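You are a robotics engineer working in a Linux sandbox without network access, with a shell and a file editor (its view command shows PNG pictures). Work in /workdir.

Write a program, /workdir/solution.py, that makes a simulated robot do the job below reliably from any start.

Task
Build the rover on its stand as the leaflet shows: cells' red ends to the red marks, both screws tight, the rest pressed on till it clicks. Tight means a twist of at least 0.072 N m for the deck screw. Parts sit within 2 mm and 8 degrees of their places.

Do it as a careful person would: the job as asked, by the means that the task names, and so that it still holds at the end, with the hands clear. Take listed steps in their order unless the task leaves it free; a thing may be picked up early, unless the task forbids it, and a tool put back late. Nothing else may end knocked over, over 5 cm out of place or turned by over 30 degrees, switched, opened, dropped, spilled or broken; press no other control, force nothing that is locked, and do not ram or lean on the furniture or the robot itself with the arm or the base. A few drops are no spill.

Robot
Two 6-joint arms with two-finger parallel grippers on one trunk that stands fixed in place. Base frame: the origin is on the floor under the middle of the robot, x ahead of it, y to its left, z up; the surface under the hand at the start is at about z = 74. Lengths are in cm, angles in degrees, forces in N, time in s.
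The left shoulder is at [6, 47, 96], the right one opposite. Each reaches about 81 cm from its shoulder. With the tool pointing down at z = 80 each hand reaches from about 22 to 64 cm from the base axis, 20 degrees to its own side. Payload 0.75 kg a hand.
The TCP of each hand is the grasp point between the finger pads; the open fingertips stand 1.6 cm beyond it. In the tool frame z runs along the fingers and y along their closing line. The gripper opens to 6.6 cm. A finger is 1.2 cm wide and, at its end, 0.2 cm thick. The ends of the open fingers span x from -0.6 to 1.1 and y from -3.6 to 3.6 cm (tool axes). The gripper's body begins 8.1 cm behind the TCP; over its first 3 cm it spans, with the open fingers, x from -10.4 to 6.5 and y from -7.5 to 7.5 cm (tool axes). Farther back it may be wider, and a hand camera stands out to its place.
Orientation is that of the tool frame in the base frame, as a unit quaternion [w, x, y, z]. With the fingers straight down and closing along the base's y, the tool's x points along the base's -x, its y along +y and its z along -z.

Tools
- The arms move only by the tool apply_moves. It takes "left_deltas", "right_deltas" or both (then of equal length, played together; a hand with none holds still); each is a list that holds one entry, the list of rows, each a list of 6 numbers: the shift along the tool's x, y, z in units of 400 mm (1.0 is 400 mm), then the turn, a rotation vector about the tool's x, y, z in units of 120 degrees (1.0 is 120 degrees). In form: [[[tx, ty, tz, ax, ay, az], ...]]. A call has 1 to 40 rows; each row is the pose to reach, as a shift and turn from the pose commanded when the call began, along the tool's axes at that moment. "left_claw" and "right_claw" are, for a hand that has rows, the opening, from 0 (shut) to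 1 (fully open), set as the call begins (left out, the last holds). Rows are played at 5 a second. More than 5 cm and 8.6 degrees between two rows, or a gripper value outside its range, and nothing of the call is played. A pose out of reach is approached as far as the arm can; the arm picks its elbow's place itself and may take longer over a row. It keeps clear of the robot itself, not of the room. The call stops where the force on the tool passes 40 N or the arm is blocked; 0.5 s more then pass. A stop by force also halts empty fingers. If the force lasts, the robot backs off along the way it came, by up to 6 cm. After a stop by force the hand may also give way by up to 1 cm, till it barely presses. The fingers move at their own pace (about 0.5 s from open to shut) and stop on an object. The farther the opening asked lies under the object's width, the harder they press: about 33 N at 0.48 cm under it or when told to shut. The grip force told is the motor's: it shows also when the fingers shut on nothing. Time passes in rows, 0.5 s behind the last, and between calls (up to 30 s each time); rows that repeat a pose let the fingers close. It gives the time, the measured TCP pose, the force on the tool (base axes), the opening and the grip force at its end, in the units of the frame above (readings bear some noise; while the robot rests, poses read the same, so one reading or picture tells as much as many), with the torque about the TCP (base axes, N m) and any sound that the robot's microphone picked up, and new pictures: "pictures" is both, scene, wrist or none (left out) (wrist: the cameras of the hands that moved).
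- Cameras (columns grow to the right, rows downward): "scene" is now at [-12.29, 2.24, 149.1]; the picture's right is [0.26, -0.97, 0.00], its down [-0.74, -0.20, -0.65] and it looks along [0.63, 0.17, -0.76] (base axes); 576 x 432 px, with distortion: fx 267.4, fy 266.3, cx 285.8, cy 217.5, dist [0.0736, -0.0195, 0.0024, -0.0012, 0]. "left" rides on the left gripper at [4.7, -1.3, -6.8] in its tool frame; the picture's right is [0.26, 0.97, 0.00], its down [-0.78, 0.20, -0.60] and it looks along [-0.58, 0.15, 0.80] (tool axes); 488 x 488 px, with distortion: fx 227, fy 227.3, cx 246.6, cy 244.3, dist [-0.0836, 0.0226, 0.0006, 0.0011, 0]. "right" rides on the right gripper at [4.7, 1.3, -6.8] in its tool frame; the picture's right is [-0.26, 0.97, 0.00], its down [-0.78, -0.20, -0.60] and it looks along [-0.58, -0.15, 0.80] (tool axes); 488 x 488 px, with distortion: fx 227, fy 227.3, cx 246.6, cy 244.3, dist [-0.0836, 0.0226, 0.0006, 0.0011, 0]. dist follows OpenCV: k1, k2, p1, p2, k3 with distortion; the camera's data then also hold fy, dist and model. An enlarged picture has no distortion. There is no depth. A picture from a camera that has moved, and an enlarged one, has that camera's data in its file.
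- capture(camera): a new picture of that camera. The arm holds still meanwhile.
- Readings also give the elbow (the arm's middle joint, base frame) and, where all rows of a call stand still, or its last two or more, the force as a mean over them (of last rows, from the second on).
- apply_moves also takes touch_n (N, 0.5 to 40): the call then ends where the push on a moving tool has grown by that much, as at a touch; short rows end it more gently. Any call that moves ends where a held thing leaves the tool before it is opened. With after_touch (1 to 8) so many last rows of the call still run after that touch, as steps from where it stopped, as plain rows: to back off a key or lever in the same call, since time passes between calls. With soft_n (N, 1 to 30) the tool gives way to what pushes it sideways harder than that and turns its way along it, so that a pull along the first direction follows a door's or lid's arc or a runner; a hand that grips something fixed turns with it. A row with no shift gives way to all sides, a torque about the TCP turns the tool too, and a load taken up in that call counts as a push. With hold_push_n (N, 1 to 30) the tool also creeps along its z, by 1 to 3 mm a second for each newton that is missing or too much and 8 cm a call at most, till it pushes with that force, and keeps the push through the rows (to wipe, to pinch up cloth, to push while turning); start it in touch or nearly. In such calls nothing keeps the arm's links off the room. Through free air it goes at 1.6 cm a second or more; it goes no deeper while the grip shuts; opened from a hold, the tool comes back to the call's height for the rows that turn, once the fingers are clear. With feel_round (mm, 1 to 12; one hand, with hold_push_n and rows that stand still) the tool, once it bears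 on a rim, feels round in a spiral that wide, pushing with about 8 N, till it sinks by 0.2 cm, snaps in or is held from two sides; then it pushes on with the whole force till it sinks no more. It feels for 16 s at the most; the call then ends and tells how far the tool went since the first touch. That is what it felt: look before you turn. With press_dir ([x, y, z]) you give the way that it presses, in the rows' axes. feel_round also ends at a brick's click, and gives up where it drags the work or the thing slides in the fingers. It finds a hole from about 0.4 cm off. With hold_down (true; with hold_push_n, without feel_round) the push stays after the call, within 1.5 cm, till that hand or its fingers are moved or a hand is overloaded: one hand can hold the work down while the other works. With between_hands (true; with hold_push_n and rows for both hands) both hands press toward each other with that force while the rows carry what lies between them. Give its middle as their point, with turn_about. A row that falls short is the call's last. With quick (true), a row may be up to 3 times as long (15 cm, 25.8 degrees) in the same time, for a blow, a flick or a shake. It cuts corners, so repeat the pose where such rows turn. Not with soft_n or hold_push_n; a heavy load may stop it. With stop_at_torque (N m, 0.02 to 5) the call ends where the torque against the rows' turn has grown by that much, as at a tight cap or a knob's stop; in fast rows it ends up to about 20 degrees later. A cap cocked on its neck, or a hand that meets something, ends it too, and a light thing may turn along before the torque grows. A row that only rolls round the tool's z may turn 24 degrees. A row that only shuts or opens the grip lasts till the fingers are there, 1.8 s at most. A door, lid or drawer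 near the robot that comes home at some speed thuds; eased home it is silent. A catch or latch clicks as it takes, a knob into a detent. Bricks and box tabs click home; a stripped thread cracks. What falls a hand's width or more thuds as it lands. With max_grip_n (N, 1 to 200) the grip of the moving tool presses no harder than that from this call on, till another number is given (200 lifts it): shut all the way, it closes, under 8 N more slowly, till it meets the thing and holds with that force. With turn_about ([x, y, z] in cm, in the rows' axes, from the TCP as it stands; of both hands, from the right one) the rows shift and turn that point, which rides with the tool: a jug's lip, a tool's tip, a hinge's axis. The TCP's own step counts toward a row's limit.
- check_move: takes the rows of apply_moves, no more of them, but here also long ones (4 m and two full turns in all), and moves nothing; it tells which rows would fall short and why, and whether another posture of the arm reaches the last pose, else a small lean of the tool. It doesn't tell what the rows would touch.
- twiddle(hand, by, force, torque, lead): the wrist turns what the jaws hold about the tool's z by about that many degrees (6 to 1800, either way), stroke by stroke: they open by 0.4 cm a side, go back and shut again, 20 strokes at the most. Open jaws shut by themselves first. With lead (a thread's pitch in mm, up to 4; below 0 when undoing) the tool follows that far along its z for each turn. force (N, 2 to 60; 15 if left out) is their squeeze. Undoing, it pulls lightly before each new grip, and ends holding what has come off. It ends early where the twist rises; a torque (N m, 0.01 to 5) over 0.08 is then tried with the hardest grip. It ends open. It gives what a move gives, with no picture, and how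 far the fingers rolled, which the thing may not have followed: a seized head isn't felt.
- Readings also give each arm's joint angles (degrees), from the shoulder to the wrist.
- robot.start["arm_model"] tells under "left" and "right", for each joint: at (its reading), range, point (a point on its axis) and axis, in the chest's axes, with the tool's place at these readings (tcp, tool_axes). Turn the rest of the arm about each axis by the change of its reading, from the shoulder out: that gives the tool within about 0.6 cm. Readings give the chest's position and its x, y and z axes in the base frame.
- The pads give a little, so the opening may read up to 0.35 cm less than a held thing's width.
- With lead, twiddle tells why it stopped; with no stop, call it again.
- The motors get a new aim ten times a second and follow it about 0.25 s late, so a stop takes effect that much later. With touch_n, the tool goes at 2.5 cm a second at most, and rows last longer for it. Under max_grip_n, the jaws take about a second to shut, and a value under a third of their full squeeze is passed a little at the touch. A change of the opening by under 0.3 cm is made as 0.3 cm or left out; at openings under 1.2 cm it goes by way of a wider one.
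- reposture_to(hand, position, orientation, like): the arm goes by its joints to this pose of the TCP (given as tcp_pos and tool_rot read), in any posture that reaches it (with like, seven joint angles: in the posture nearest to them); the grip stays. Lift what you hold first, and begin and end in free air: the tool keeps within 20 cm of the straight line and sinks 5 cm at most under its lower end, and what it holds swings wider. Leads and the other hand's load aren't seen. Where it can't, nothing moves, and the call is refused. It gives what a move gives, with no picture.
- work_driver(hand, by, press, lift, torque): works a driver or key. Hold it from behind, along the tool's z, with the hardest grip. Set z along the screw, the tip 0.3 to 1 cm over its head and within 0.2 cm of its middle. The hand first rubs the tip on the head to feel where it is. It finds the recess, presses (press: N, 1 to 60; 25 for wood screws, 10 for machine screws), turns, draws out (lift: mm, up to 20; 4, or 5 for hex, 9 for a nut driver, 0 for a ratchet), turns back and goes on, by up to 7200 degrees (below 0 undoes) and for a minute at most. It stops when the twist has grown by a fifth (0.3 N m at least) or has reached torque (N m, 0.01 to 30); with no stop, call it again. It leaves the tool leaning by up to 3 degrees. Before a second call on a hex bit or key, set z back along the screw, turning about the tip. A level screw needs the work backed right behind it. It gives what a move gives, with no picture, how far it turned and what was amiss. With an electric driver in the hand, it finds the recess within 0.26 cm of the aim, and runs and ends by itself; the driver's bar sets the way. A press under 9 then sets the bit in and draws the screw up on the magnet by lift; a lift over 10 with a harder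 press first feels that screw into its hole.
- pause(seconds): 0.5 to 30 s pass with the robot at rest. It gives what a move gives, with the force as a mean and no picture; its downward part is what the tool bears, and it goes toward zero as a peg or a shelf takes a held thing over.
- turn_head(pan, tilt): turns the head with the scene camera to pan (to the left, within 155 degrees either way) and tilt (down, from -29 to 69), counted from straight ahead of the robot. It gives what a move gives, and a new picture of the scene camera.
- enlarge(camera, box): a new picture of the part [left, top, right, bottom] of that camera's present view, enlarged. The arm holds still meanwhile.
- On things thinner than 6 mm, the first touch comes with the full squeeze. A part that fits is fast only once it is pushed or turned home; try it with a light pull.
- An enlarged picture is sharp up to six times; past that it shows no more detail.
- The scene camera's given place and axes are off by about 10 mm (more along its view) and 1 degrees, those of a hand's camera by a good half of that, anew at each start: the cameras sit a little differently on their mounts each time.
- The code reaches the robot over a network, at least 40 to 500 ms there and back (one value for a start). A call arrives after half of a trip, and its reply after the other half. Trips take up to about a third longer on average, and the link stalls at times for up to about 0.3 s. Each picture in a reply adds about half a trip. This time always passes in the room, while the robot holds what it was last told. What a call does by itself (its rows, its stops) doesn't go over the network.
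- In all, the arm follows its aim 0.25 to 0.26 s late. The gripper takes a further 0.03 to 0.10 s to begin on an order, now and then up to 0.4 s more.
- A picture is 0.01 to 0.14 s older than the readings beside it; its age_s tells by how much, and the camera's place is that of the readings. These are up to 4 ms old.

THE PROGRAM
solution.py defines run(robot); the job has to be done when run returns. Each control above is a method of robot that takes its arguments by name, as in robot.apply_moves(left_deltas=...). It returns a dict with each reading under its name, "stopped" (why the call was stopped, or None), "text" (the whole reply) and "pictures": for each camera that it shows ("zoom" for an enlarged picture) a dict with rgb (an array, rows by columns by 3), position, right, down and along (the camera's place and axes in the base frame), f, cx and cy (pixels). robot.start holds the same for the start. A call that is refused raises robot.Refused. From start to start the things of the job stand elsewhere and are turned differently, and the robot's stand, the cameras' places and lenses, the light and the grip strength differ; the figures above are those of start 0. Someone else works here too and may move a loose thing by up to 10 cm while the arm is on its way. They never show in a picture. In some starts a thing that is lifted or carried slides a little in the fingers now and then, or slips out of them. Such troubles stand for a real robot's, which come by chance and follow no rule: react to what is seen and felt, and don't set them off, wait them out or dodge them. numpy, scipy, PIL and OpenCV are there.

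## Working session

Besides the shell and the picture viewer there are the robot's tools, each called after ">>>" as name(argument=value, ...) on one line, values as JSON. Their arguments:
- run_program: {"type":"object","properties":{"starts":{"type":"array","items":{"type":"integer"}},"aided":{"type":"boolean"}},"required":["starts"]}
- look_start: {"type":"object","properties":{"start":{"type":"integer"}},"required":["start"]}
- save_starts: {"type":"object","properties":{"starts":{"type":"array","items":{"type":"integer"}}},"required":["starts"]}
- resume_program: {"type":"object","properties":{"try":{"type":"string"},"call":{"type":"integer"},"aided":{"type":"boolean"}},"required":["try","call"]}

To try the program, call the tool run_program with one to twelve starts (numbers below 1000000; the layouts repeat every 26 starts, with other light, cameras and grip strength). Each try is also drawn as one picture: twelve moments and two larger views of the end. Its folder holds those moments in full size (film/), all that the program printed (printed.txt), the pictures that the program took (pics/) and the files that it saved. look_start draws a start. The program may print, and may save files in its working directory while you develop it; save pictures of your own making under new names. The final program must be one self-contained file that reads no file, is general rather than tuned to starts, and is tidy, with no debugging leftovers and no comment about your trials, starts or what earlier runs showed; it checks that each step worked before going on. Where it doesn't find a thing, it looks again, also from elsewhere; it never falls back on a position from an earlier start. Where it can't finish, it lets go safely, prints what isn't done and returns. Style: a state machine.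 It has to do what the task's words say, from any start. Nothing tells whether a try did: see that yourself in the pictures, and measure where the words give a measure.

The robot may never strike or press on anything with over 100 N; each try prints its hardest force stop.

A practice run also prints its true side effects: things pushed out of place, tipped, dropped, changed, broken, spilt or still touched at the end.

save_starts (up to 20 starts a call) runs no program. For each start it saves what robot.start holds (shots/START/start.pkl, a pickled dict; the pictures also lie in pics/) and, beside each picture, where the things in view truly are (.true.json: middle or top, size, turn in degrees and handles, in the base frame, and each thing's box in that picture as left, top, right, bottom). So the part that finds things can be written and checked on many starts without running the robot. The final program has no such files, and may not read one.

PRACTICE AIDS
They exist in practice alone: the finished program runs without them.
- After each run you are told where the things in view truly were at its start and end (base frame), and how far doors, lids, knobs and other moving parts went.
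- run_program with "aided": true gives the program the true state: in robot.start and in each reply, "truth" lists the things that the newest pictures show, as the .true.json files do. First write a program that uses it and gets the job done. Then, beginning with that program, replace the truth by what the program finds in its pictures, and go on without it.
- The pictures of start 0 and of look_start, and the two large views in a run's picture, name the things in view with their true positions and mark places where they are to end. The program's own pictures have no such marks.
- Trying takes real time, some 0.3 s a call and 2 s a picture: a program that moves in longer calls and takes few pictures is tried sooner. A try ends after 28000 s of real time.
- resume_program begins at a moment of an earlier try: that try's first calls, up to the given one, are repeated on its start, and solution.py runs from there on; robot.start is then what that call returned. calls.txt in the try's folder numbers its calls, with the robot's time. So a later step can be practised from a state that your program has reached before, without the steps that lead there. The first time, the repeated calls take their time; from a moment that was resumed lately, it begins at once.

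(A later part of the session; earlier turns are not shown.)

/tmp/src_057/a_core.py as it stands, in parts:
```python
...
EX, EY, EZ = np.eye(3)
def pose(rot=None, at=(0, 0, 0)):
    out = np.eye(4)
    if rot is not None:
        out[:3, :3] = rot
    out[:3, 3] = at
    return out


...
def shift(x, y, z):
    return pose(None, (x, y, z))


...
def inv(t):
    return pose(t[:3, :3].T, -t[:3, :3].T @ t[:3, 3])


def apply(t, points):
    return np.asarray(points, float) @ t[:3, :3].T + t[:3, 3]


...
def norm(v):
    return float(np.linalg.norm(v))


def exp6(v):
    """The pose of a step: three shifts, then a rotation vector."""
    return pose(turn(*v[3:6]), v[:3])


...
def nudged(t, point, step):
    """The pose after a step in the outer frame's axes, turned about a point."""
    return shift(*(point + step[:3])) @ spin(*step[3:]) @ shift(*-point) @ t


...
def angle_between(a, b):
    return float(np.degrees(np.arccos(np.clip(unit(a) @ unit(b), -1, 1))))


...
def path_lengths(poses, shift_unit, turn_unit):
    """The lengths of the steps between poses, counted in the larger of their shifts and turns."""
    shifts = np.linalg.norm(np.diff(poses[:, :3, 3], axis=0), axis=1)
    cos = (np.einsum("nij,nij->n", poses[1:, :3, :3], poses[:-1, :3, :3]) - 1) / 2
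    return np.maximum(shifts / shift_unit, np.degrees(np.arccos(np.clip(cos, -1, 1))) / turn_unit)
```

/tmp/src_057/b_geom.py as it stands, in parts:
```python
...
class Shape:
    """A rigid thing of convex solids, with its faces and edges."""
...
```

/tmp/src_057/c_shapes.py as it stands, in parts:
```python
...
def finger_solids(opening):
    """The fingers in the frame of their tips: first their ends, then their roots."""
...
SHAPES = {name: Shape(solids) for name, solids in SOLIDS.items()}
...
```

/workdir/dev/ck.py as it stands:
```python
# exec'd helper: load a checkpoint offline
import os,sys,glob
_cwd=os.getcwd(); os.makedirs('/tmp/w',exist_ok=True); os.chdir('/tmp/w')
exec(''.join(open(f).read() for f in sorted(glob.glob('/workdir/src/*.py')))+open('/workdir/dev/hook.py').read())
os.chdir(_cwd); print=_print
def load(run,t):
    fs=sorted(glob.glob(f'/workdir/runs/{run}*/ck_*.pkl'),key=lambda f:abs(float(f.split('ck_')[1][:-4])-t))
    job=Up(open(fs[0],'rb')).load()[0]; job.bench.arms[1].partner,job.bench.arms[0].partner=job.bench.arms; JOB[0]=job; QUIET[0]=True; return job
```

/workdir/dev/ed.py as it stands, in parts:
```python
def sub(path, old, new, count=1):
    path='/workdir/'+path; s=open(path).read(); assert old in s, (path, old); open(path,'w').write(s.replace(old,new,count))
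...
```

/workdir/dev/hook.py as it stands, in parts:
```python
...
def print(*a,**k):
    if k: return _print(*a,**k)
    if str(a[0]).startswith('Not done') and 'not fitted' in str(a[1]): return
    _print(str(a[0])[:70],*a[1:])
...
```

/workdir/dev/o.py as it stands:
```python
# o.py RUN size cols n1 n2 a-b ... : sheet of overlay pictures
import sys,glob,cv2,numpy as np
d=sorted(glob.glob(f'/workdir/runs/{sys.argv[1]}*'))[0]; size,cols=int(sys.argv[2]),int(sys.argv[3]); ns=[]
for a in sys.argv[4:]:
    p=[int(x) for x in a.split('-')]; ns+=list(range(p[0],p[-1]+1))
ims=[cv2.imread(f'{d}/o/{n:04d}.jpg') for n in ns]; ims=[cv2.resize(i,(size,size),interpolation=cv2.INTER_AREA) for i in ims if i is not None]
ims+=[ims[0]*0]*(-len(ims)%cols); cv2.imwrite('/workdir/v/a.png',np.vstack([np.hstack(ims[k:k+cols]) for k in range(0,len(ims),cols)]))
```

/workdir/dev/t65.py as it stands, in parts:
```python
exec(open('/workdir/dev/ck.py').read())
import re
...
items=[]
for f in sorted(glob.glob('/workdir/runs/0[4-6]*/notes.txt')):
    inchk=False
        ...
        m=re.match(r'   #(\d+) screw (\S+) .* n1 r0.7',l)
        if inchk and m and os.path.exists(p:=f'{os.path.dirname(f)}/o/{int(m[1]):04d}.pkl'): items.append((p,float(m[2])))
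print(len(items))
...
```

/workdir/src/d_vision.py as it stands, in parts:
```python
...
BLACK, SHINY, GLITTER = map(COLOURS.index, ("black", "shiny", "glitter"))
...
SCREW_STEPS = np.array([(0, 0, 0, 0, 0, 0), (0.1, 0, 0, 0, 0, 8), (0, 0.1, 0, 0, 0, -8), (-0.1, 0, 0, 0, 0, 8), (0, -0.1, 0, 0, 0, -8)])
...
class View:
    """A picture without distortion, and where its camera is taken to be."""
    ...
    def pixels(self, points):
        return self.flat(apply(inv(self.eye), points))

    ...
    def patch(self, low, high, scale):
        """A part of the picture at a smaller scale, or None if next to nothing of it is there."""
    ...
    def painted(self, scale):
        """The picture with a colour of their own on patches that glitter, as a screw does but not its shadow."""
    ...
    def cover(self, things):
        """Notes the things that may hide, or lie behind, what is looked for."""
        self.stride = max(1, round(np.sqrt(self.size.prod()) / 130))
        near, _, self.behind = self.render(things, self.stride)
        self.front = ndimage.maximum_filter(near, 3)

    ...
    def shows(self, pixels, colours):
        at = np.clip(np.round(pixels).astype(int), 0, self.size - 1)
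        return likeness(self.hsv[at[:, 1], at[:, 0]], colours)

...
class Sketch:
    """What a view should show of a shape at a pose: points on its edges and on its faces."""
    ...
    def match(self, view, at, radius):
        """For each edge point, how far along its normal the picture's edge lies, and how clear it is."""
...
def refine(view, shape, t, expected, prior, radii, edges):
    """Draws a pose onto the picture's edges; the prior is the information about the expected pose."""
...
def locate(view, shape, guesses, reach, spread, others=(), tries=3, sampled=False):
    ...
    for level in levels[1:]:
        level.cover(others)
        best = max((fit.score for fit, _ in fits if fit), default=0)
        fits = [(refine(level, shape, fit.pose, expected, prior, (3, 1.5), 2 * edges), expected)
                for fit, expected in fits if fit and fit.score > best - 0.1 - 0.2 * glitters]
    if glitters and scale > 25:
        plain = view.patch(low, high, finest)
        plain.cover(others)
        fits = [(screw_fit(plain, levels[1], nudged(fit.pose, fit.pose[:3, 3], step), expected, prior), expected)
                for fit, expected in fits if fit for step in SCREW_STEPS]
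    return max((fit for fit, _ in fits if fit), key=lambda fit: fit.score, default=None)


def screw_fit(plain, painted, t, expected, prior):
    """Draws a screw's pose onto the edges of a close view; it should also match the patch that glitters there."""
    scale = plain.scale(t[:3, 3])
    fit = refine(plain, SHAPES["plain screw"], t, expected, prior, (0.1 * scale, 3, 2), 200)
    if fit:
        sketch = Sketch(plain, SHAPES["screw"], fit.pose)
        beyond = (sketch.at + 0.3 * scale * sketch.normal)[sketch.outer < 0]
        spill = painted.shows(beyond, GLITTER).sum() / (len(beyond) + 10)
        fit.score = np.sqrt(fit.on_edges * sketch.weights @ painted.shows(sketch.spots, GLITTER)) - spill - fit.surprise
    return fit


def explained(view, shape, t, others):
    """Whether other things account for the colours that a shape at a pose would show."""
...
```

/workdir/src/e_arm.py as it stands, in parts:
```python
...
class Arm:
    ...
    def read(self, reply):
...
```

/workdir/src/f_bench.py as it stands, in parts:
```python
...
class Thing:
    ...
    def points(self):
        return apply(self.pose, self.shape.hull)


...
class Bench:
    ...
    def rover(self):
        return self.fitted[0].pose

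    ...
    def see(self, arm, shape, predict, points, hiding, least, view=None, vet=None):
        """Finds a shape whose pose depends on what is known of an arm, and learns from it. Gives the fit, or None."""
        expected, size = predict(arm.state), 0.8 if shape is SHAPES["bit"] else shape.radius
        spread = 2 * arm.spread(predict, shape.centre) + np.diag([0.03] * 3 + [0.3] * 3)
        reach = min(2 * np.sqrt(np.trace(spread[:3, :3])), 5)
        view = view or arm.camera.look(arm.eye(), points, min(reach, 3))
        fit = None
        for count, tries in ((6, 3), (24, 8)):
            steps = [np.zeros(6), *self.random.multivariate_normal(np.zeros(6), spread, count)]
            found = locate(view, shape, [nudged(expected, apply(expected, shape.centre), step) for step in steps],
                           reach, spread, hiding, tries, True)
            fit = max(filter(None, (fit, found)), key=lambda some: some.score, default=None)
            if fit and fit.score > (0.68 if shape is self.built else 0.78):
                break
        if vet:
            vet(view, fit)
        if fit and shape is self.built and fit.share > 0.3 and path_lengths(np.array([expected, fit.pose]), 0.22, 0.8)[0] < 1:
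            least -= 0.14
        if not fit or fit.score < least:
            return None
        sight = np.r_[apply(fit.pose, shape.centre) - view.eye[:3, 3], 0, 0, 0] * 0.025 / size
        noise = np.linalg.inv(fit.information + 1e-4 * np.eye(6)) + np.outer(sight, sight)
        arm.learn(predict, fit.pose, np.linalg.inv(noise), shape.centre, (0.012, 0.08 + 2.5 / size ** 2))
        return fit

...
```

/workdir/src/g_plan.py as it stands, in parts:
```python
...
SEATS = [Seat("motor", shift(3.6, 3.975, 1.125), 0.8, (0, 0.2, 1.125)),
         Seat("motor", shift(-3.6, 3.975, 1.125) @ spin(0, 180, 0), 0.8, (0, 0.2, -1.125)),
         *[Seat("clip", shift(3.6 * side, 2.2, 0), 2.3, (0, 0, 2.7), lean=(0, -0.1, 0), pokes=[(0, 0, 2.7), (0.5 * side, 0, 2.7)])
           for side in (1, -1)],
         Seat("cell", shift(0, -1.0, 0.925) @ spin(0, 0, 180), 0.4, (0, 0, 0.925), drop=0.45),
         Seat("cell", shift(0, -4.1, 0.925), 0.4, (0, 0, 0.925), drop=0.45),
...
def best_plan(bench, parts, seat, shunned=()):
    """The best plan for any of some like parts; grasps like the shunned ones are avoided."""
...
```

View /workdir/v/a.png

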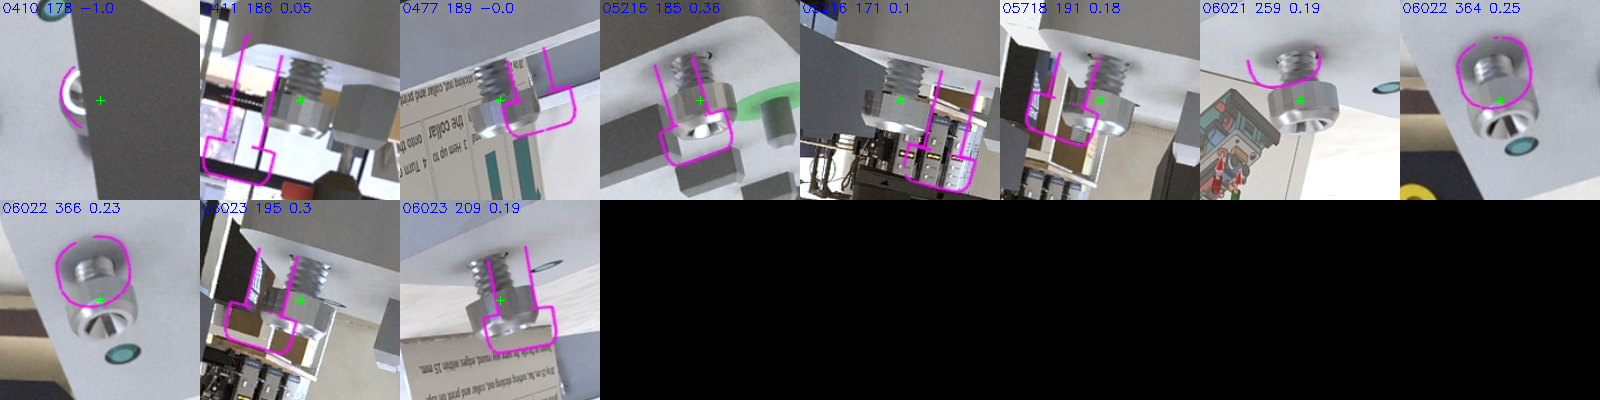

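```bash
cd /workdir && cat > dev/t66.py <<'E'
exec(open('/workdir/dev/ck.py').read())
import re
def case(p):
    d=pickle.load(open(p,'rb'))
    v=View(cv2.imdecode(d['jpg'],1).astype(np.float32)/255*1.5,d['focal'],d['centre'],d['eye'])
    others=[];k=0
    for nm,t in d['others']:
        if nm=='fingers':
            op=d['opening'][int(((inv(t)@d['eye'])[1,3]>0))]; others.append((Shape(finger_solids(op)[k%2]),t)); k+=1
        elif nm in SHAPES: others.append((SHAPES[nm],t))
    return v,others,d
def direct(view,t,others,spread):
    shape=SHAPES['screw']; spread=np.diag(np.square(spread)) if np.ndim(spread)==1 else spread; prior=np.linalg.inv(spread)
    scale=view.scale(t[:3,3]); c=view.pixels(apply(t,shape.points[::3])); low,high=c.min(0)-scale-6,c.max(0)+scale+6
    finest=min(1,60/scale); plain=view.patch(low,high,finest)
    if plain is None: return None
    fine=plain.painted(scale*finest); plain.cover(others); fine.cover(others); out=[]
    for step in SCREW_STEPS:
        fit=refine(plain,SHAPES['plain screw'],nudged(t,t[:3,3],step),t,prior,(0.1*scale*finest,3,2),200)
        if fit:
            sk=Sketch(plain,shape,fit.pose); beyond=(sk.at+0.3*scale*finest*sk.normal)[sk.outer<0]
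            out.append((fit.on_edges-fit.surprise,sk.weights@fine.shows(sk.spots,GLITTER),fine.shows(beyond,GLITTER).sum()/(len(beyond)+10),norm((fit.pose-t)[:3,3]),scale/100,fit.share))
    return np.array(max(out)) if out else None
pos,neg,held=[],[],[]
for f in sorted(glob.glob('/workdir/runs/0[4-6]*/notes.txt')):
    st='';first=0
    for l in open(f):
        if re.match(r'\w+ t\d',l): st=l; first=1
        m=re.match(r'   #(\d+) (\w+) (\S+) .* n(\d+) r(\S+)',l)
        if not m: continue
        p=f'{os.path.dirname(f)}/o/{int(m[1]):04d}.pkl'
        if not os.path.exists(p): continue
        if st.startswith('check') and m[2]=='screw' and m[5]=='0.7': pos.append((p,float(m[3])))
        if st.startswith('check') and m[2]=='deck' and m[5]=='0.7': neg.append((p,0))
        if st.startswith('carry') and m[2]=='screw' and m[4]=='7' and float(m[5])<1.5: held.append((p,float(m[3])))
if sys.argv[1]=='a':
  for p,s in pos:
    v,o,d=case(p); t=d['guesses'][0]; print(p[14:30],s,direct(v,t,o,d['spread']),direct(v,shift(0,1.2,0)@t,o,d['spread']))
  for p,s in neg:
    v,o,d=case(p); print(p[14:30],[direct(v,d['rover']@s.pose,o+[(SHAPES['deck'],d['guesses'][0])],(.15,.15,.15,3,3,3)) for s in SEATS[8:10]])
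if sys.argv[1]=='b':
  for p,s in held:
   if s<0.62:
    v,o,d=case(p); t=d['guesses'][0]; print(p[14:30],p[-8:-4],s,direct(v,t,o,d['spread']),direct(v,t@shift(.5,.5,0),o,d['spread']))
E
python3 dev/t66.py a | sed 's/array//g' | cut -c1-130
```

```text
041_start0/o/014 0.78 [0.72 0.9  0.01 0.14 0.74 0.81] [0.04 0.   0.21 0.1  0.7  0.84]
041_start0/o/017 -1.0 [0.78 0.87 0.   0.09 0.8  0.26] [0.29 0.   0.   0.2  0.76 0.47]
041_start0/o/027 0.74 [0.76 0.75 0.02 0.02 0.73 0.83] [0.17 0.17 0.15 0.25 0.68 0.82]
041_start1/o/018 0.05 [0.79 0.01 0.26 0.11 0.66 0.68] [0.57 0.07 0.13 0.21 0.74 0.67]
041_start1/o/021 0.85 [0.77 0.97 0.   0.17 0.77 0.86] [0.18 0.   0.11 0.13 0.83 1.  ]
041_start1/o/022 0.58 [0.77 0.63 0.12 0.12 0.72 0.78] [0.2  0.56 0.15 0.22 0.64 0.78]
041_start2/o/019 0.84 [0.75 0.92 0.   0.08 0.78 0.35] [0.13 0.   0.   0.14 0.76 0.91]
041_start2/o/020 0.65 [0.47 1.   0.   0.1  0.79 0.6 ] [0.14 0.03 0.   0.11 0.76 0.8 ]
041_start2/o/041 0.93 [0.88 1.   0.   0.1  0.79 0.8 ] [0.11 0.01 0.03 0.02 0.75 0.87]
047_start4/o/020 0.89 [0.84 0.99 0.03 0.06 0.73 0.83] [0.1  0.   0.17 0.09 0.68 0.82]
047_start4/o/023 0.68 [0.75 0.99 0.   0.07 0.8  0.66] [0.12 0.08 0.15 0.22 0.82 0.89]
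047_start5/o/016 0.87 [0.81 1.   0.03 0.08 0.72 0.79] [0.16 0.   0.09 0.2  0.77 0.95]
047_start5/o/017 0.74 [0.8  1.   0.05 0.06 0.8  0.87] [0.14 0.   0.   0.06 0.76 0.88]
047_start6/o/016 0.77 [0.86 0.79 0.07 0.13 0.74 0.81] [0.22 0.11 0.03 0.25 0.71 0.91]
047_start6/o/017 0.89 [0.87 1.   0.05 0.06 0.79 0.87] [0.11 0.   0.04 0.05 0.76 0.87]
047_start7/o/017 0.78 [0.87 0.99 0.16 0.13 0.71 0.79] [0.26 0.42 0.18 0.12 0.71 0.91]
047_start7/o/018 -0.0 [0.78 1.   0.77 0.23 0.68 0.69] [0.57 0.94 0.45 0.14 0.63 0.66]
047_start7/o/019 0.82 [0.85 1.   0.1  0.07 0.65 0.83] [0.15 0.44 0.15 0.26 0.62 0.76]
048_start10/o/01 0.91 [0.88 0.99 0.01 0.09 0.72 0.82] [0.19 0.   0.13 0.1  0.72 0.9 ]
048_start10/o/01 0.64 [0.77 0.79 0.15 0.07 0.73 0.78] [0.16 0.02 0.1  0.08 0.68 0.8 ]
048_start11/o/02 0.86 [0.51 0.99 0.02 0.1  0.79 0.86] [0.12 0.   0.12 0.12 0.77 0.7 ]
048_start11/o/02 0.94 [0.89 1.   0.02 0.06 0.79 0.87] [0.08 0.06 0.06 0.19 0.75 0.85]
052_start13/o/01 0.76 [0.85 0.74 0.03 0.06 0.73 0.82] [0.3  0.43 0.   0.1  0.74 0.96]
052_start13/o/01 0.84 [0.78 0.96 0.01 0.12 0.74 0.82] [0.17 0.02 0.3  0.15 0.69 0.82]
052_start15/o/01 0.36 [0.71 0.97 0.24 0.11 0.68 0.75] [0.31 0.04 0.25 0.13 0.71 0.91]
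052_start15/o/01 0.84 [0.74 0.97 0.02 0.04 0.74 0.84] [0.26 0.07 0.06 0.18 0.76 0.94]
052_start15/o/02 0.61 [0.77 0.77 0.16 0.13 0.68 0.75] [0.28 0.34 0.12 0.11 0.62 0.75]
052_start16/o/01 0.1 [0.83 0.63 0.59 0.14 0.68 0.68] [0.39 0.47 0.34 0.27 0.75 1.  ]
052_start16/o/01 0.88 [0.78 1.   0.   0.05 0.72 0.82] [0.18 0.01 0.14 0.21 0.76 1.  ]
052_start16/o/01 0.58 [0.8  0.66 0.03 0.12 0.67 0.77] [0.29 0.18 0.16 0.07 0.61 0.81]
057_start17/o/01 0.81 [0.76 0.88 0.01 0.08 0.8  0.89] [0.22 0.02 0.18 0.18 0.78 0.89]
057_start18/o/01 0.18 [0.73 0.78 0.5  0.17 0.67 0.69] [0.56 0.56 0.39 0.18 0.76 0.8 ]
057_start18/o/01 0.89 [0.81 0.98 0.01 0.05 0.72 0.81] [0.16 0.13 0.15 0.19 0.77 1.  ]
057_start18/o/02 0.89 [0.79 0.98 0.   0.08 0.76 0.87] [0.09 0.   0.16 0.25 0.79 0.9 ]
057_start19/o/01 0.77 [0.85 0.98 0.03 0.06 0.73 0.82] [0.14 0.   0.1  0.22 0.72 0.97]
057_start19/o/01 0.63 [0.87 1.   0.   0.11 0.79 0.71] [0.16 0.   0.   0.22 0.75 0.81]
060_start21/o/02 0.54 [0.78 0.7  0.12 0.12 0.67 0.67] [0.55 0.97 0.26 0.53 0.75 0.84]
060_start21/o/02 0.19 [0.66 0.73 0.36 0.15 0.68 0.74] [0.16 0.01 0.1  0.11 0.62 0.79]
060_start21/o/02 0.74 [0.75 0.82 0.05 0.14 0.71 0.77] [0.19 0.04 0.09 0.14 0.67 0.79]
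060_start22/o/03 0.71 [0.68 0.97 0.08 0.05 0.67 0.77] [0.19 0.37 0.16 0.24 0.75 1.  ]
060_start22/o/03 0.25 [0.68 0.69 0.05 0.09 0.73 0.8 ] [0.18 0.52 0.14 0.13 0.66 0.78]
060_start22/o/03 0.23 [0.64 0.81 0.24 0.11 0.72 0.8 ] [0.17 0.5  0.11 0.12 0.68 0.79]
060_start22/o/04 0.55 [0.43 0.93 0.   0.08 0.77 0.85] [0.14 0.07 0.22 0.13 0.83 0.89]
060_start23/o/01 0.3 [0.72 0.85 0.52 0.14 0.66 0.69] [0.31 0.48 0.34 0.07 0.75 1.  ]
060_start23/o/01 0.88 [0.83 1.   0.02 0.06 0.72 0.81] [0.15 0.1  0.19 0.26 0.76 0.93]
060_start23/o/02 0.19 [0.66 1.   0.47 0.11 0.67 0.67] [0.47 0.46 0.51 0.1  0.61 0.69]
060_start23/o/02 0.73 [0.69 1.   0.1  0.12 0.75 0.8 ] [0.19 0.42 0.14 0.23 0.7  0.78]
041_start0/o/012 [([0.19, 0.04, 0.  , 0.09, 0.3 , 0.95]), ([0.27, 0.26, 0.  , 0.09, 0.2 , 0.88])]
041_start1/o/013 [([0.24, 0.15, 0.  , 0.19, 0.21, 0.86]), ([0.23, 0.1 , 0.  , 0.2 , 0.37, 0.94])]
041_start2/o/018 [([0.26, 0.25, 0.08, 0.22, 0.26, 0.94]), ([0.22, 0.24, 0.  , 0.27, 0.25, 0.86])]
044_start3/o/006 [([0.37, 0.17, 0.  , 0.34, 0.2 , 0.85]), ([0.15, 0.18, 0.  , 0.01, 0.38, 1.  ])]
047_start4/o/014 [([0.21, 0.1 , 0.  , 0.1 , 0.39, 0.95]), ([0.3 , 0.24, 0.  , 0.31, 0.2 , 0.82])]
047_start5/o/014 [([0.41, 0.13, 0.  , 0.02, 0.2 , 0.63]), ([0.19, 0.  , 0.  , 0.17, 0.43, 1.  ])]
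047_start6/o/014 [([0.33, 0.16, 0.  , 0.05, 0.19, 0.84]), ([0.16, 0.28, 0.  , 0.11, 0.46, 0.97])]
047_start7/o/015 [([0.33, 0.13, 0.  , 0.07, 0.21, 0.89]), ([0.23, 0.22, 0.  , 0.14, 0.26, 0.92])]
048_start10/o/01 [([0.18, 0.  , 0.  , 0.13, 0.42, 0.94]), ([0.33, 0.  , 0.  , 0.25, 0.22, 0.85])]
048_start11/o/02 [([0.34, 0.09, 0.  , 0.13, 0.26, 0.93]), ([0.21, 0.21, 0.  , 0.17, 0.24, 0.87])]
052_start13/o/01 [([0.28, 0.08, 0.  , 0.11, 0.24, 0.93]), ([0.24, 0.14, 0.  , 0.05, 0.25, 0.89])]
052_start15/o/01 [([0.32, 0.21, 0.  , 0.17, 0.2 , 0.86]), ([0.19, 0.26, 0.  , 0.18, 0.33, 0.95])]
052_start16/o/01 [([0.3 , 0.25, 0.  , 0.11, 0.23, 0.92]), ([0.24, 0.21, 0.  , 0.09, 0.25, 0.9 ])]
057_start17/o/01 [([0.2 , 0.09, 0.  , 0.11, 0.39, 0.94]), ([0.37, 0.22, 0.  , 0.3 , 0.21, 0.83])]
057_start18/o/01 [([0.24, 0.  , 0.  , 0.18, 0.25, 0.88]), ([0.27, 0.14, 0.  , 0.13, 0.24, 0.89])]
057_start19/o/01 [([0.3 , 0.15, 0.  , 0.05, 0.2 , 0.84]), ([0.19, 0.35, 0.  , 0.16, 0.47, 0.69])]
060_start21/o/01 [([0.27, 0.29, 0.02, 0.17, 0.26, 0.95]), ([0.22, 0.25, 0.  , 0.18, 0.24, 0.86])]
060_start22/o/01 [([0.24, 0.  , 0.  , 0.14, 0.48, 0.66]), ([0.39, 0.13, 0.12, 0.09, 0.21, 0.86])]
060_start23/o/01 [([0.29, 0.17, 0.  , 0.07, 0.23, 0.89]), ([0.21, 0.14, 0.  , 0.07, 0.26, 0.88])]
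```

```bash
cd /workdir && python3 dev/t66.py b | sed 's/array//g' | cut -c1-130
```

```text
041_start0/o/014 0147 0.41 [0.81 0.71 0.65 0.25 1.36 0.78] [0.53 0.87 0.69 0.2  1.45 0.73]
041_start0/o/015 0151 0.39 [0.83 0.69 0.7  0.27 1.36 0.78] [0.5  0.85 0.69 0.09 1.45 0.73]
041_start0/o/018 0183 0.61 [0.73 0.99 0.23 0.49 1.34 0.87] [0.34 0.31 0.37 0.12 1.39 0.87]
041_start1/o/014 0143 0.37 [0.77 0.6  0.37 0.07 1.35 0.88] [0.49 0.44 0.62 0.88 1.45 0.67]
041_start1/o/015 0152 0.29 [0.83 0.09 0.3  0.03 1.34 0.89] [0.43 0.75 0.45 0.79 1.28 0.79]
041_start1/o/015 0156 0.05 [0.8  0.07 0.14 0.04 1.33 0.9 ] [0.44 0.07 0.32 0.12 1.28 0.71]
041_start1/o/016 0160 0.13 [0.78 0.23 0.47 0.07 1.33 0.9 ] [0.48 0.86 0.38 0.12 1.28 0.57]
041_start1/o/016 0164 0.31 [0.77 0.37 0.49 0.07 1.33 0.9 ] [0.49 0.71 0.37 0.5  1.28 0.58]
041_start1/o/017 0173 -0.11 [0.82 0.   0.05 0.12 1.31 0.93] [0.5  0.   0.   0.34 1.36 0.96]
047_start4/o/015 0154 0.47 [0.76 0.25 0.16 0.47 1.35 0.85] [0.52 0.   0.25 0.26 1.27 0.62]
047_start4/o/016 0168 0.36 [0.57 0.2  0.02 0.15 1.3  1.  ] [0.52 0.06 0.14 0.07 1.23 1.  ]
047_start5/o/015 0154 0.61 [0.79 0.99 0.27 0.06 1.27 0.89] [0.5  0.5  0.55 0.29 1.35 0.64]
047_start7/o/015 0156 0.54 [0.66 0.81 0.18 0.16 1.25 0.93] [0.49 0.19 0.44 0.22 1.18 0.59]
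048_start10/o/01 0173 0.58 [0.31 0.73 0.16 0.31 1.28 0.86] [0.2  0.17 0.18 0.17 1.35 0.81]
048_start10/o/01 0177 0.31 [0.56 1.   0.56 0.99 1.28 0.89] [0.37 0.81 0.59 0.87 1.36 0.6 ]
052_start15/o/01 0163 0.29 [0.83 0.57 0.35 0.02 1.35 0.95] [0.57 0.21 0.25 0.5  1.43 0.73]
052_start15/o/01 0192 0.35 [0.71 0.99 0.48 0.52 1.34 0.85] [0.41 0.44 0.47 0.08 1.42 0.75]
052_start16/o/01 0137 0.39 [0.72 0.99 0.42 0.39 1.29 0.85] [0.3  0.05 0.19 0.17 1.34 0.71]
052_start16/o/01 0178 0.38 [0.7  0.99 0.51 0.53 1.31 0.83] [0.48 0.54 0.49 0.15 1.24 0.69]
057_start18/o/01 0155 0.56 [0.8  0.53 0.19 0.24 1.32 0.86] [0.54 0.61 0.88 0.22 1.26 0.53]
057_start19/o/01 0154 0.56 [0.82 0.99 0.33 0.02 1.42 0.91] [0.45 0.6  0.44 0.24 1.51 0.81]
060_start21/o/01 0167 0.6 [0.81 1.   0.34 0.31 1.36 0.84] [0.53 0.66 0.64 0.07 1.45 0.7 ]
060_start21/o/01 0180 0.39 [0.77 0.99 0.49 0.02 1.36 0.89] [0.49 0.75 0.74 0.24 1.45 0.7 ]
060_start21/o/01 0184 0.59 [0.78 0.99 0.29 0.01 1.36 0.9 ] [0.53 0.64 0.78 0.63 1.45 0.67]
060_start21/o/01 0194 0.23 [0.75 0.09 0.45 0.32 1.32 0.86] [0.46 0.76 0.56 0.11 1.27 0.63]
060_start21/o/02 0240 0.5 [0.81 0.99 0.38 0.09 1.37 0.91] [0.6  0.43 0.82 0.35 1.46 0.72]
060_start22/o/01 0156 0.05 [0.66 0.19 0.42 0.2  1.29 0.83] [0.46 0.28 0.24 0.54 1.35 0.58]
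060_start22/o/01 0168 0.03 [0.66 0.2  0.52 0.07 1.29 0.84] [0.4  0.42 0.08 0.3  1.35 0.88]
060_start22/o/01 0172 0.01 [0.65 0.08 0.42 0.07 1.29 0.82] [0.46 0.28 0.17 0.35 1.35 0.65]
060_start22/o/02 0223 0.14 [0.8  0.09 0.45 0.26 1.3  0.82] [0.57 0.49 0.4  0.29 1.24 0.61]
060_start22/o/02 0235 0.17 [0.75 0.34 0.48 0.38 1.3  0.8 ] [0.61 0.52 0.56 0.07 1.24 0.56]
060_start22/o/02 0239 0.14 [0.77 0.1  0.54 0.25 1.3  0.81] [0.55 0.47 0.4  0.43 1.24 0.61]
060_start22/o/02 0278 0.6 [0.7  0.99 0.28 0.85 1.29 0.82] [0.28 0.28 0.29 0.29 1.36 0.94]
060_start22/o/02 0280 0.46 [0.78 0.91 0.42 0.06 1.31 0.87] [0.53 0.31 0.86 0.66 1.38 0.7 ]
060_start22/o/03 0306 0.24 [0.3  0.86 0.3  0.19 1.69 0.53] [0.35 0.61 0.71 0.28 1.74 0.85]
060_start22/o/03 0322 0.56 [0.76 0.99 0.32 0.06 1.29 0.91] [0.45 0.58 0.6  0.42 1.23 0.76]
060_start23/o/01 0157 0.12 [0.77 0.1  0.22 0.02 1.31 0.93] [0.5  0.01 0.34 0.23 1.37 0.81]
060_start23/o/02 0203 0.61 [0.8  1.   0.32 0.13 1.3  0.93] [0.42 0.64 0.43 0.09 1.22 0.77]
```

```bash
cd /workdir && cat > dev/p1.py <<'E'
exec(open('/workdir/dev/ed.py').read())
sub('src/d_vision.py','''        fits = [(screw_fit(plain, levels[1], nudged(fit.pose, fit.pose[:3, 3], step), expected, prior), expected)
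                for fit, expected in fits if fit for step in SCREW_STEPS]
''','''        starts = [(fit.pose, expected, False) for fit, expected in fits if fit]
        if reach < 1 and (sampled or len(guesses) == 1):
            starts.append((guesses[0], guesses[0], True))
        fits = [(screw_fit(plain, levels[1], nudged(t, t[:3, 3], step), expected, prior, foreseen), expected)
                for t, expected, foreseen in starts for step in SCREW_STEPS]
''')
sub('src/d_vision.py','''def screw_fit(plain, painted, t, expected, prior):
    """Draws a screw's pose onto the edges of a close view; it should also match the patch that glitters there."""
''','''def screw_fit(plain, painted, t, expected, prior, foreseen):
    """Draws a screw's pose onto the edges of a close view; it should also match the patch that glitters there.

    Before a busy background no such patch stands out; clear edges then do, if they are where they were foreseen."""
''')
sub('src/d_vision.py','''- spill - fit.surprise
    return fit
''','''- spill - fit.surprise
        if foreseen and fit.on_edges - fit.surprise > 0.64:
            fit.score = max(fit.score, 0.5 + (fit.on_edges - fit.surprise) / 6)
    return fit
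''')
sub('src/f_bench.py','''        if fit and shape is self.built and fit.share > 0.3 and path_lengths(np.array([expected, fit.pose]), 0.22, 0.8)[0] < 1:
            least -= 0.14
''','''        if fit and shape is self.built and path_lengths(np.array([expected, fit.pose]), 0.22, 0.8)[0] < 1:
            least -= 0.14 if fit.share > 0.3 else 0.08
''')
E
python3 dev/p1.py; for f in runs/0[4-6]*/notes.txt; do echo -n "$(echo $f | cut -c6-16) "; awk '/^[a-z_]+ t[0-9]/{c=($1=="check" && $4=="cell")} c&&/^  check/{printf "%s | ",$0}' $f | sed -E 's/ +/ /g; s/check \(np.float[0-9]*\(//g; s/\), array\(//g; s/,//g; s/\)\)//g; s/0\./\./g'; echo; done | grep "|"
```

```text
041_start0/  check False (np.float64(.94[ .05 .06 -.17 -.55 .69 .05] | check False (np.float64(.96[-.04 -.01 -.17 1.39 -.58 .04] | 
041_start1/  check False (np.float64(.93[-.11 .09 -.15 3.86 -.14 -.11] | check False (np.float64(.91[-.04 .05 -.05 -1.17 -.88 -.16] | 
041_start2/  check False (np.float64(.93[ .03 -.05 -.1  -1.47 .86 .07] | check False (np.float64(.93[-.03 .03 -.13 -.4  .45 .01] | 
041_start3/  check False (np.float64(.87[-.07 -.03 -.09 -5.64 -.58 .22] | check False (np.float64(.92[ .04 -.08 -.15 .29 1.  -.13] | 
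047_start4/  .94[ .05 -.04 -.12 -2.62 .73 .05] | .96[-.05 .03 -.12 1.33 .83 -.11] | 
047_start5/  .94[-.09 .02 -.13 -1.76 -1.77 -.42] | .96[ .01 -.04 -.09 1.55 1.17 .07] | 
047_start6/  .91[ .03 .08 -.08 -.6  .98 .15] | .9[-.11 -.03 -.09 -1.41 -.85 .19] | 
047_start7/  .95[ .03 .  -.11 -.59 .8  .16] | .93[-.11 -.01 -.12 2.67 -.16 -.36] | 
048_start10  .96[ .02 -.06 -.11 -.87 .53 .09] | .96[-.04 -.08 -.12 1.41 .29 -. ] | 
048_start11  .95[ .03 .02 -.15 -.9  .  -.03] | .94[-.06 .11 -.14 1.99 -.8  -.29] | 
048_start8/  .92[ .04 .09 -.15 -2.52 .46 .02] | .96[-.04 -.03 -.11 1.4  .04 -.07] | 
051_start11  .93[-.08 -.11 -.12 .77 1.  -.22] | 
052_start13  .93[-.08 .02 -.14 -3.79 -.22 -.02] | .94[ .03 -.04 -.17 .82 .32 . ] | 
052_start14  .94[ .01 .09 -.14 3.46 .68 .14] | .9[-.07 .04 -.08 -.27 -.29 .01] | 
052_start15  .95[-.1  -.02 -.14 -.05 -.19 .08] | .94[ .03 .02 -.19 2.33 -.29 .07] | 
052_start16  .93[-.01 -.06 -.09 -2.92 1.21 .11] | .91[-.1  -.07 -.05 -1.47 -.97 .39] | 
057_start17  .95[ .02 .07 -.1  -1.11 .75 .26] | .96[ .02 .06 -.1  .8  .59 -.03] | 
057_start18  .93[ .  -.02 -.12 -.97 .47 .09] | .95[ .01 -.01 -.15 -1.88 -.56 .01] | 
057_start19  .94[-.02 -.05 -.12 1.29 .07 .04] | .9[-.12 -.08 -.08 2.34 -.39 -.05] | 
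060_start21  .91[-.14 .  -.17 -.87 -.15 .37] | .86[ .1  -.04 .24 1.75 -7.6  .16] | 
060_start22  .92[ .02 .06 -.07 4.2  1.32 -.03] | .95[-.  -.04 -.13 -1.42 .1  -.09] | 
060_start23  .96[ .04 .05 -.12 1.83 .4  -.02] | .93[-.1  .06 -.11 1.26 -.09 -.01] | 
060_start24  .96[-.06 .06 -.15 -3.63 -.66 -.32] | 
```

```bash
cd /workdir && for k in motor deck; do for f in runs/04[7-9]*/notes.txt runs/0[5-6]*/notes.txt; do awk -v k=$k '/^[a-z_]+ t[0-9]/{c=($1=="check" && $4==k)} c&&/^  check/{printf "%s | ",$0}' $f | sed -E 's/ +/ /g; s/check \(np.float[0-9]*\(//g; s/\), array\(//g; s/,//g; s/\)\)//g; s/0\./\./g'; done; echo; echo; done; grep -n "cell" src/c_shapes.py | cut -c1-240; sed -n '/^def untwisted/,/^$/p' src/*.py | head -12; awk '/^carry t8/,/^choose t877/' runs/060_start21/notes.txt | grep -v "^   #" | cut -c1-120 | tail -12
```

```text
 .74[ .01 -.02 .11 .54 .13 -.05] | .58[.02 .07 .05 .15 .06 .34] |  .72[ .02 -.01 .08 -.4  -.15 .12] | .51[ .  .04 .  .75 -.17 .11] |  .72[-.02 .02 .01 -.45 .18 .16] | .7[-.03 .06 -.03 .58 .33 -.08] |  .73[-.02 .09 -.01 -.1  .14 -.18] | .59[.  .08 .03 .24 .36 .03] |  .72[ .01 .05 .02 -.43 .4  .36] | .56[-.03 .04 .04 .38 .26 .15] |  .75[-.02 .04 -.03 -.39 .15 .1 ] | .58[-.02 .06 .05 .4  .5  .23] |  .74[ .01 -.01 .02 -.31 -.02 .36] | .61[ .02 .06 -.  .56 .14 .07] |  .57[-.02 .02 -.06 -.53 .21 -.04] |  .78[-.02 .09 -.03 -.33 .02 -.19] | .59[.  .01 .06 .27 .45 .24] |  .69[-.02 .04 .07 -1.18 .03 .14] | .56[-.01 .02 .03 .44 .35 -.14] |  .58[ .01 .01 -.03 -.22 -.02 .03] | .72[-.01 .03 -.06 1.07 -.23 .25] |  .79[ .02 .06 .03 -.43 .15 .53] | .57[ .02 .03 .02 -.  -.05 .18] |  .53[ .01 .06 -.03 -.27 -.01 .01] | .72[ .02 -.02 -.06 .82 .69 -.18] |  .53[-.01 .04 -.02 -.35 -.03 .06] | .56[-.02 .01 .02 .7  -1.89 .55] |  .76[-.03 .05 -.03 -.5  .13 -.27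] | .57[ .  .02 -.01 .87 -.49 .04] |  .61[ .01 .02 -.04 -.05 .13 .29] | .78[-.02 .  -.02 .17 .21 -.06] |  .72[ .  .11 -.05 -.29 -.35 -.11] | .6[ .02 .02 .03 .48 -.4  .33] |  .6[ .02 .01 .  -.18 .46 .35] | .72[ .01 .01 -.07 .81 .38 -.08] |  .58[-.01 .08 -.03 -.29 .39 .29] | .57[-.02 .06 .03 .36 .18 .07] |  .59[-.03 .06 -.08 -.12 .07 .2 ] | .76[-.03 .03 .02 .4  .24 . ] | 

 .93[ .02 -.  .03 -.12 .1  -.09] |  .89[ .01 -.05 .02 .48 .18 . ] |  .89[-.02 -.  .06 .36 -.  .06] |  .9[ .01 .02 .02 -.1  -.23 -.21] |  .9[-.02 -.02 .02 -.04 .36 -.01] |  .95[-.02 .02 -.01 .08 .13 -.13] |  .9[-.02 .01 -.  -.  -.5  -.04] |  .93[-.01 -.03 -.03 .13 .23 -.09] |  .9[ .03 .01 .  -.01 -.18 -.05] |  .93[-.01 -.01 .02 .08 .22 -.01] |  .88[-.  -.01 .03 -.06 .32 -.1 ] |  .9[-.01 -.04 .03 .29 .29 -.02] |  .89[ .  -.01 .  -.13 .16 -.12] |  .89[ .02 -.03 .06 -.13 -.26 .06] |  .94[ .01 .01 .03 -.  .22 .17] | 

5:# Each part's frame is parallel to it when the part is fitted (the left motor, wheel and cell are turned).
47:def cell_solids():
158:SOLIDS = {"chassis": chassis_solids(), "motor": motor_solids(), "clip": clip_solids(), "cell": cell_solids(),
183:LOOKS = {"motor": ("yellow", [-EZ, EZ], [-EX, EY]), "clip": ("orange", [EY], [-EZ, EZ, EX]), "cell": ("sky", [-EZ], []),
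195:ROUND = {"cell": EX, "wheel": EX, "screw": EZ, "antenna": EZ, "red dome": EZ, "green dome": EZ}  # about these axes
196:KIT = {"deck": 1, "wheel": 2, "motor": 2, "cell": 2, "controller": 1, "sonar": 1, "shield": 1, "clip": 2, "red dome": 1,
def untwisted(kind, t, like):
    """The pose of a part that looks the same as a given one and is nearest to another."""
    axis = ROUND.get(kind, 0 * EZ)
    return t @ spin(*axis * (rotvec(inv(t) @ like) @ axis))

carry t846 w544 cell
insert t852 w550 cell
 R aim [0 0 0]: m [-1  8 82] 0.1 F [-11  10   0] g 1.71 33.3  #114
 R 0: m [-9  3 25] 0.2 F [-4  6  5] g 1.71 32.7  #114
 R stir0.07: m [  2 -19 -14] 0.4 F [-11   9   0] g 1.71 33.5  #114
 R 0: m [ 9 -5  9] 0.2 F [ 8 -7 -4] g 1.71 33.2  #114
check t877 w565 cell
  check (np.float64(0.91), array([-0.14,  0.  , -0.17, -0.87, -0.15,  0.37]))
CK call 363
choose t877 w567 cell
```

```bash
cd /workdir && sed -n 11,52p src/c_shapes.py | cut -c1-200; awk '/^carry t9/,/^choose t10/' runs/060_start21/notes.txt | cut -c1-120 | tail -22
```

```text
def peg(radius, zs, colour, at):
    return lathe([(radius, zs[0]), (radius, zs[1] - 0.12), (radius - 0.1, zs[1])], colour, at, 12)


def chassis_solids():
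    side = frame((3.6, 3.975), 0.957, 3.165, 0.305, 0.745, "teal") + peg(0.295, (0, 0.9), "teal", (4.2, -6.4))
    for x, y in itertools.product((2.17, 5.03), (1.42, 2.98)):
        side += box((x - 0.165, x + 0.165), (y - 0.1, y + 0.1), (0, 0.58), "teal")
    out = prism(rounded(5.39, 7.49, 0.15) + [0, 0.29], (-0.3, 0), "teal") + mirrored(side, 0)
    for sign, y in ((-1, -1.0), (1, -4.1)):
        out += frame((0, y), 3.343, 0.946, 0.256, 0.795, "black")
        out += box((sign * 3.7, sign * 5.2), (y - 0.7, y + 0.7), (0, 0.01), "red")
    for x, y in SCREW_HOLES:
        out += mirrored(box((x - 0.545, x + 0.545), (y - 0.545, y + 0.545), (0, 3.2), "teal"), 0)
        out += spot(0.422, 3.2, "yellow", (x, y)) + spot(0.228, 3.203, "black", (x, y))
        out += peg(0.25, (3.2, 4.0), "teal", (-x, y))
    return out


def motor_solids():
    def can(radius, flat, ys, colour):
        a = np.linspace(-1, 1, 7) * np.arcsin(flat / radius)
        return solid([(radius * np.sin(k), y, s * radius * np.cos(k)) for y in ys for k in a for s in (1, -1)], colour, 30)

    return (box((-0.935, 0.935), (-0.635, 3.08), (-1.125, 1.125), "yellow", 0.155)
            + can(1.12, 0.91, (-2.74, -0.635), "shiny") + can(1.02, 0.75, (-3.08, -2.74), "black")
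            + moved(shift(0, 1.975, 0) @ TO_X, peg(0.27, (0.935, 2.32), "table", (0, 0))))


def clip_solids():
    leg = solid([(x, s * y, z) for x in (1.29, 1.7) for s in (1, -1) for y, z in ((0.5, 0), (0.6, 0.2), (0.6, 2.28))],
                "orange")
    return box((-1.7, 1.7), (-0.6, 0.6), (2.28, 2.7), "orange", 0.08) + mirrored(leg, 0)


def cell_solids():
    def drum(z0, z1, colour):
        return lathe([(0.805, z0), (0.925, z0 + 0.12), (0.925, z1 - 0.12), (0.805, z1)], colour)

    return moved(TO_X, drum(-3.24, 2.48, "sky") + drum(2.48, 3.24, "red") + spot(0.4, 3.26, "shiny"))

   #127 built 0.81 sh0.34 [-0.01  0.   -0.1   0.15  0.21  0.06] n7 r0.7 0.4s
   #128 cell 0.86 sh1.00 [-0.04 -0.1   0.24 -7.6  -1.73  0.16] n1 r0.7 0.1s
  check (np.float64(0.86), array([ 0.1 , -0.04,  0.24,  1.75, -7.6 ,  0.16]))
CK call 404
choose t958 w618 bumper
pick t958 w621 bumper left cost 12.7 direct False bumper tilt 40>40 w2.28 at [76. 28. 75.]
   #129 bumper 0.91 sh1.00 [ 0.05 -0.2   0.11  0.8   0.17 -0.3 ] n1 r0.8 0.0s
   #130 bumper 0.74 sh0.96 [ 0.12 -0.07 -0.25 -5.06 -3.47  0.29] n1 r0.8 0.1s
carry t992 w635 bumper
   #131 bumper 0.93 sh0.78 [ 0.4   0.13 -0.01  0.43  0.98  2.29] n7 r1.2 0.1s
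set_down t992 w636 bumper
   > 417 apply_moves stopped in row 6 (left hand): the held thing left the tool; the commanded pose is now the measured 
  !! Trouble('the left arm was stopped: stopped in row 6 (left hand): the held thing left the tool; the commanded pose i
recover t995 w637 bumper
CK call 419
choose t996 w638 bumper
hunt t996 w638 bumper
   #132 bumper 0.93 sh0.90 [  3.62  -0.74   0.03  -0.07   2.76 175.76] n144 r4.2 0.2s
   #133 bumper 0.94 sh0.99 [-0.01 -0.01  0.15 -0.67  0.14  0.03] n37 r2.5 0.1s
   #134 bumper 0.73 sh0.99 [ 0.03  0.02 -0.1  -7.35 -0.04 -4.18] n108 r2.5 0.1s
CK call 423
choose t1001 w642 bumper
```

```bash
cd /workdir && awk '/^pick t877/,/^choose t958/' runs/060_start21/notes.txt | cut -c1-120 | head -40; awk '/^choose t903/,/^check t9/' runs/060_start21/notes.txt | cut -c1-120 | tail -14;  python3 dev/o.py 060_start21 500 3 124 126 128
```

```text
pick t877 w568 cell left cost 6.1 direct True cell tilt 23>0 w1.85 at [51. 12. 75.]
   #117 cell 0.88 sh1.00 [ 0.25 -0.12 -0.23  0.14 -1.06 -0.07] n1 r0.8 0.1s
   #118 cell 0.81 sh1.00 [ 0.07 -0.1  -0.27 -4.04 -1.67  0.26] n1 r0.8 0.1s
   > 373 apply_moves stopped in row 9 (left hand): the held thing left the tool; the commanded pose is now the measured 
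  !! Trouble('the left arm was stopped: stopped in row 9 (left hand): the held thing left the tool; the commanded pose i
recover t902 w578 cell
CK call 375
choose t904 w579 cell
hunt t904 w579 cell
   #119 cell 0.91 sh1.00 [  0.24  -0.14  -0.46  -3.16   0.62 176.86] n24 r2.8 0.1s
   #120 cell 0.90 sh1.00 [ 0.09 -0.14 -0.28 -1.05 -1.12 -0.13] n25 r2.5 0.1s
CK call 379
choose t909 w585 cell
pick t909 w587 cell left cost 6.4 direct True cell tilt 23>0 w1.85 at [51. 12. 75.]
   #121 cell 0.89 sh1.00 [ 0.   -0.02 -0.22  0.68 -0.94 -0.15] n1 r0.8 0.1s
   #122 cell 0.79 sh1.00 [ 0.09 -0.06 -0.19 -6.05 -1.24  0.21] n1 r0.8 0.1s
carry t928 w596 cell
   #123 cell 0.91 sh0.77 [ 0.04  0.02  0.04  0.59 -0.55 -0.27] n7 r0.9 0.2s
   #124 cell 0.92 sh0.79 [-0.   -0.02  0.06 -0.65  0.05  0.26] n7 r0.9 0.2s
insert t940 w605 cell
   #125 built 0.79 sh0.49 [ 0.02  0.06  0.05  0.06 -0.41 -0.16] n7 r0.7 0.4s
   #126 built 0.80 sh0.24 [-0.05 -0.01 -0.03 -0.15 -0.61  0.02] n7 r0.7 0.4s
 R aim [0 0 0]: m [ 6  0 81] 0.2 F [-1  1 -4] g 1.67 32.9  #126
 R 0: m [16  1 22] 0.3 F [ 3 -3  5] g 1.67 32.9  #126
check t958 w617 cell
   #127 built 0.81 sh0.34 [-0.01  0.   -0.1   0.15  0.21  0.06] n7 r0.7 0.4s
   #128 cell 0.86 sh1.00 [-0.04 -0.1   0.24 -7.6  -1.73  0.16] n1 r0.7 0.1s
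  check (np.float64(0.86), array([ 0.1 , -0.04,  0.24,  1.75, -7.6 ,  0.16]))
CK call 404
choose t958 w618 bumper
```

View /workdir/v/a.png

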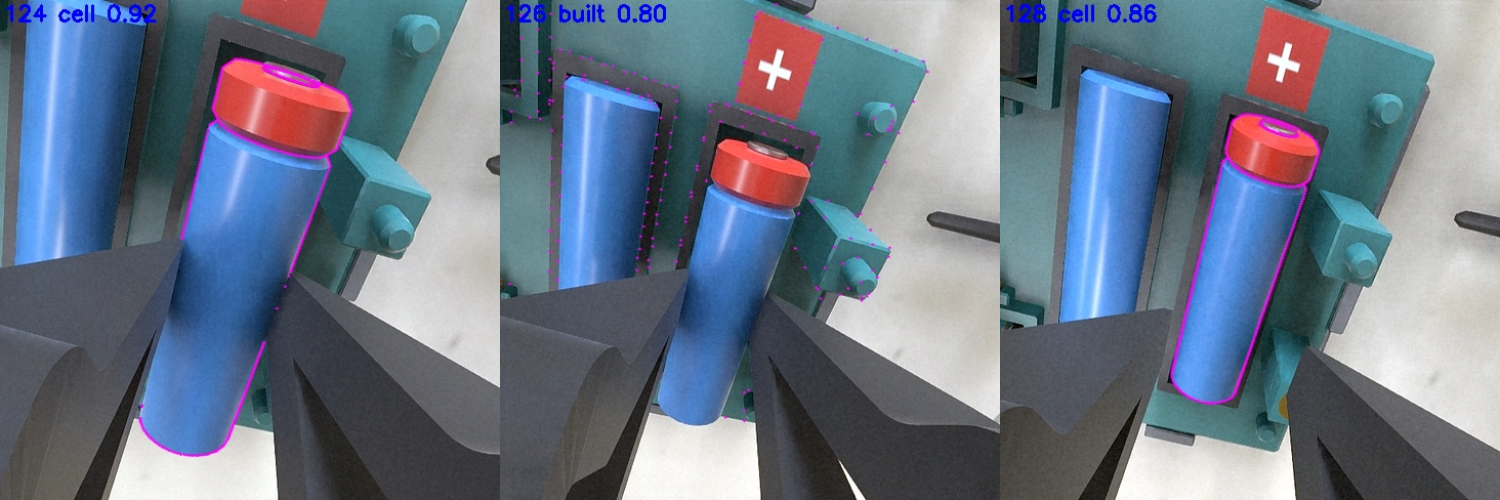

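```bash
cd /workdir && cat > dev/t67.py <<'E'
exec(open('/workdir/dev/ck.py').read())
job=load('060_start21',908.8); b=job.bench; seat=job.todo[0]; print(seat.kind)
cell=[t for t in b.loose if t.kind=='cell'][0]
for st in ([.1,-.04,.24,1.75,-7.6,.16],[-.1,0,.24,0,7.6,0],[0,0,0,0,0,0]):
    cell.pose=b.rover@seat.pose@exp6(np.array(st)); cell.perched=True
    t0=time.time()
    try:
        p=best_plan(b,[cell],seat); print(type(p).__name__,p.cost,p.direct,p.grasp[:3,3].round(2),angle_between((cell.pose@p.pick)[:3,2],-EZ),time.time()-t0)
    except Trouble as e: print(e)
E
python3 dev/t67.py; awk '/^pick t.* cell/{p=$0} /^check t.* cell/{print last} / R 0:/{last=$0}' runs/04[7-9]*/notes.txt runs/0[56]*/notes.txt | sed -E 's/ +/ /g' | cut -d']' -f1 | cut -d'[' -f2 | tr '\n' '|'; awk '/^choose t9[0-9][0-9].* cell|^pick t.* cell/' runs/060_start24/notes.txt | cut -c1-140
```

```text
cell
Plan 7.211004114142089 True [ 0.    0.   -0.02] 15.241917888771338 5.130478382110596
Plan 7.8654602228366 True [0.   0.   0.02] 2.399999999999955 5.226876497268677
Plan 9.628263605707852 True [0.25 0.   0.2 ] 0.0 15.69706106185913
-12 -18 -30| -5 -24 -24| 8 -21 -30| 1 0 -14| -6 -7 -29|-15 -23 -19| -4 -9 -21| -7 4 -15| -8 -14 -28| -1 -1 -23| -7 0 -29|-13 -14 -44|-13 -14 -44| -8 -8 -44|3 5 0|-11 10 -18|0 5 4|-6 -7 18|-5 -5 -1| 9 8 -9| 10 -2 -27| 7 -11 -5|-3 -9 4|-18 1 7| 8 11 18| 6 4 -13|4 4 6| 9 -14 -2| -2 -9 -11|-10 -7 -13| 9 -5 9|16 1 22| 1 2 -1|-6 1 6| -2 -8 -18|-4 -1 -9| 2 -1 -8|pick t749 w492 cell left cost 5.4 direct True cell tilt 31>30 w1.85 at [34. 27. 75.]
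pick t808 w530 cell right cost 10.7 direct True cell tilt 25>18 w1.85 at [62. -9. 75.]
pick t1463 w935 cell left cost 10.1 direct False cell tilt 11>31 w1.85 at [57. 29. 76.]
```

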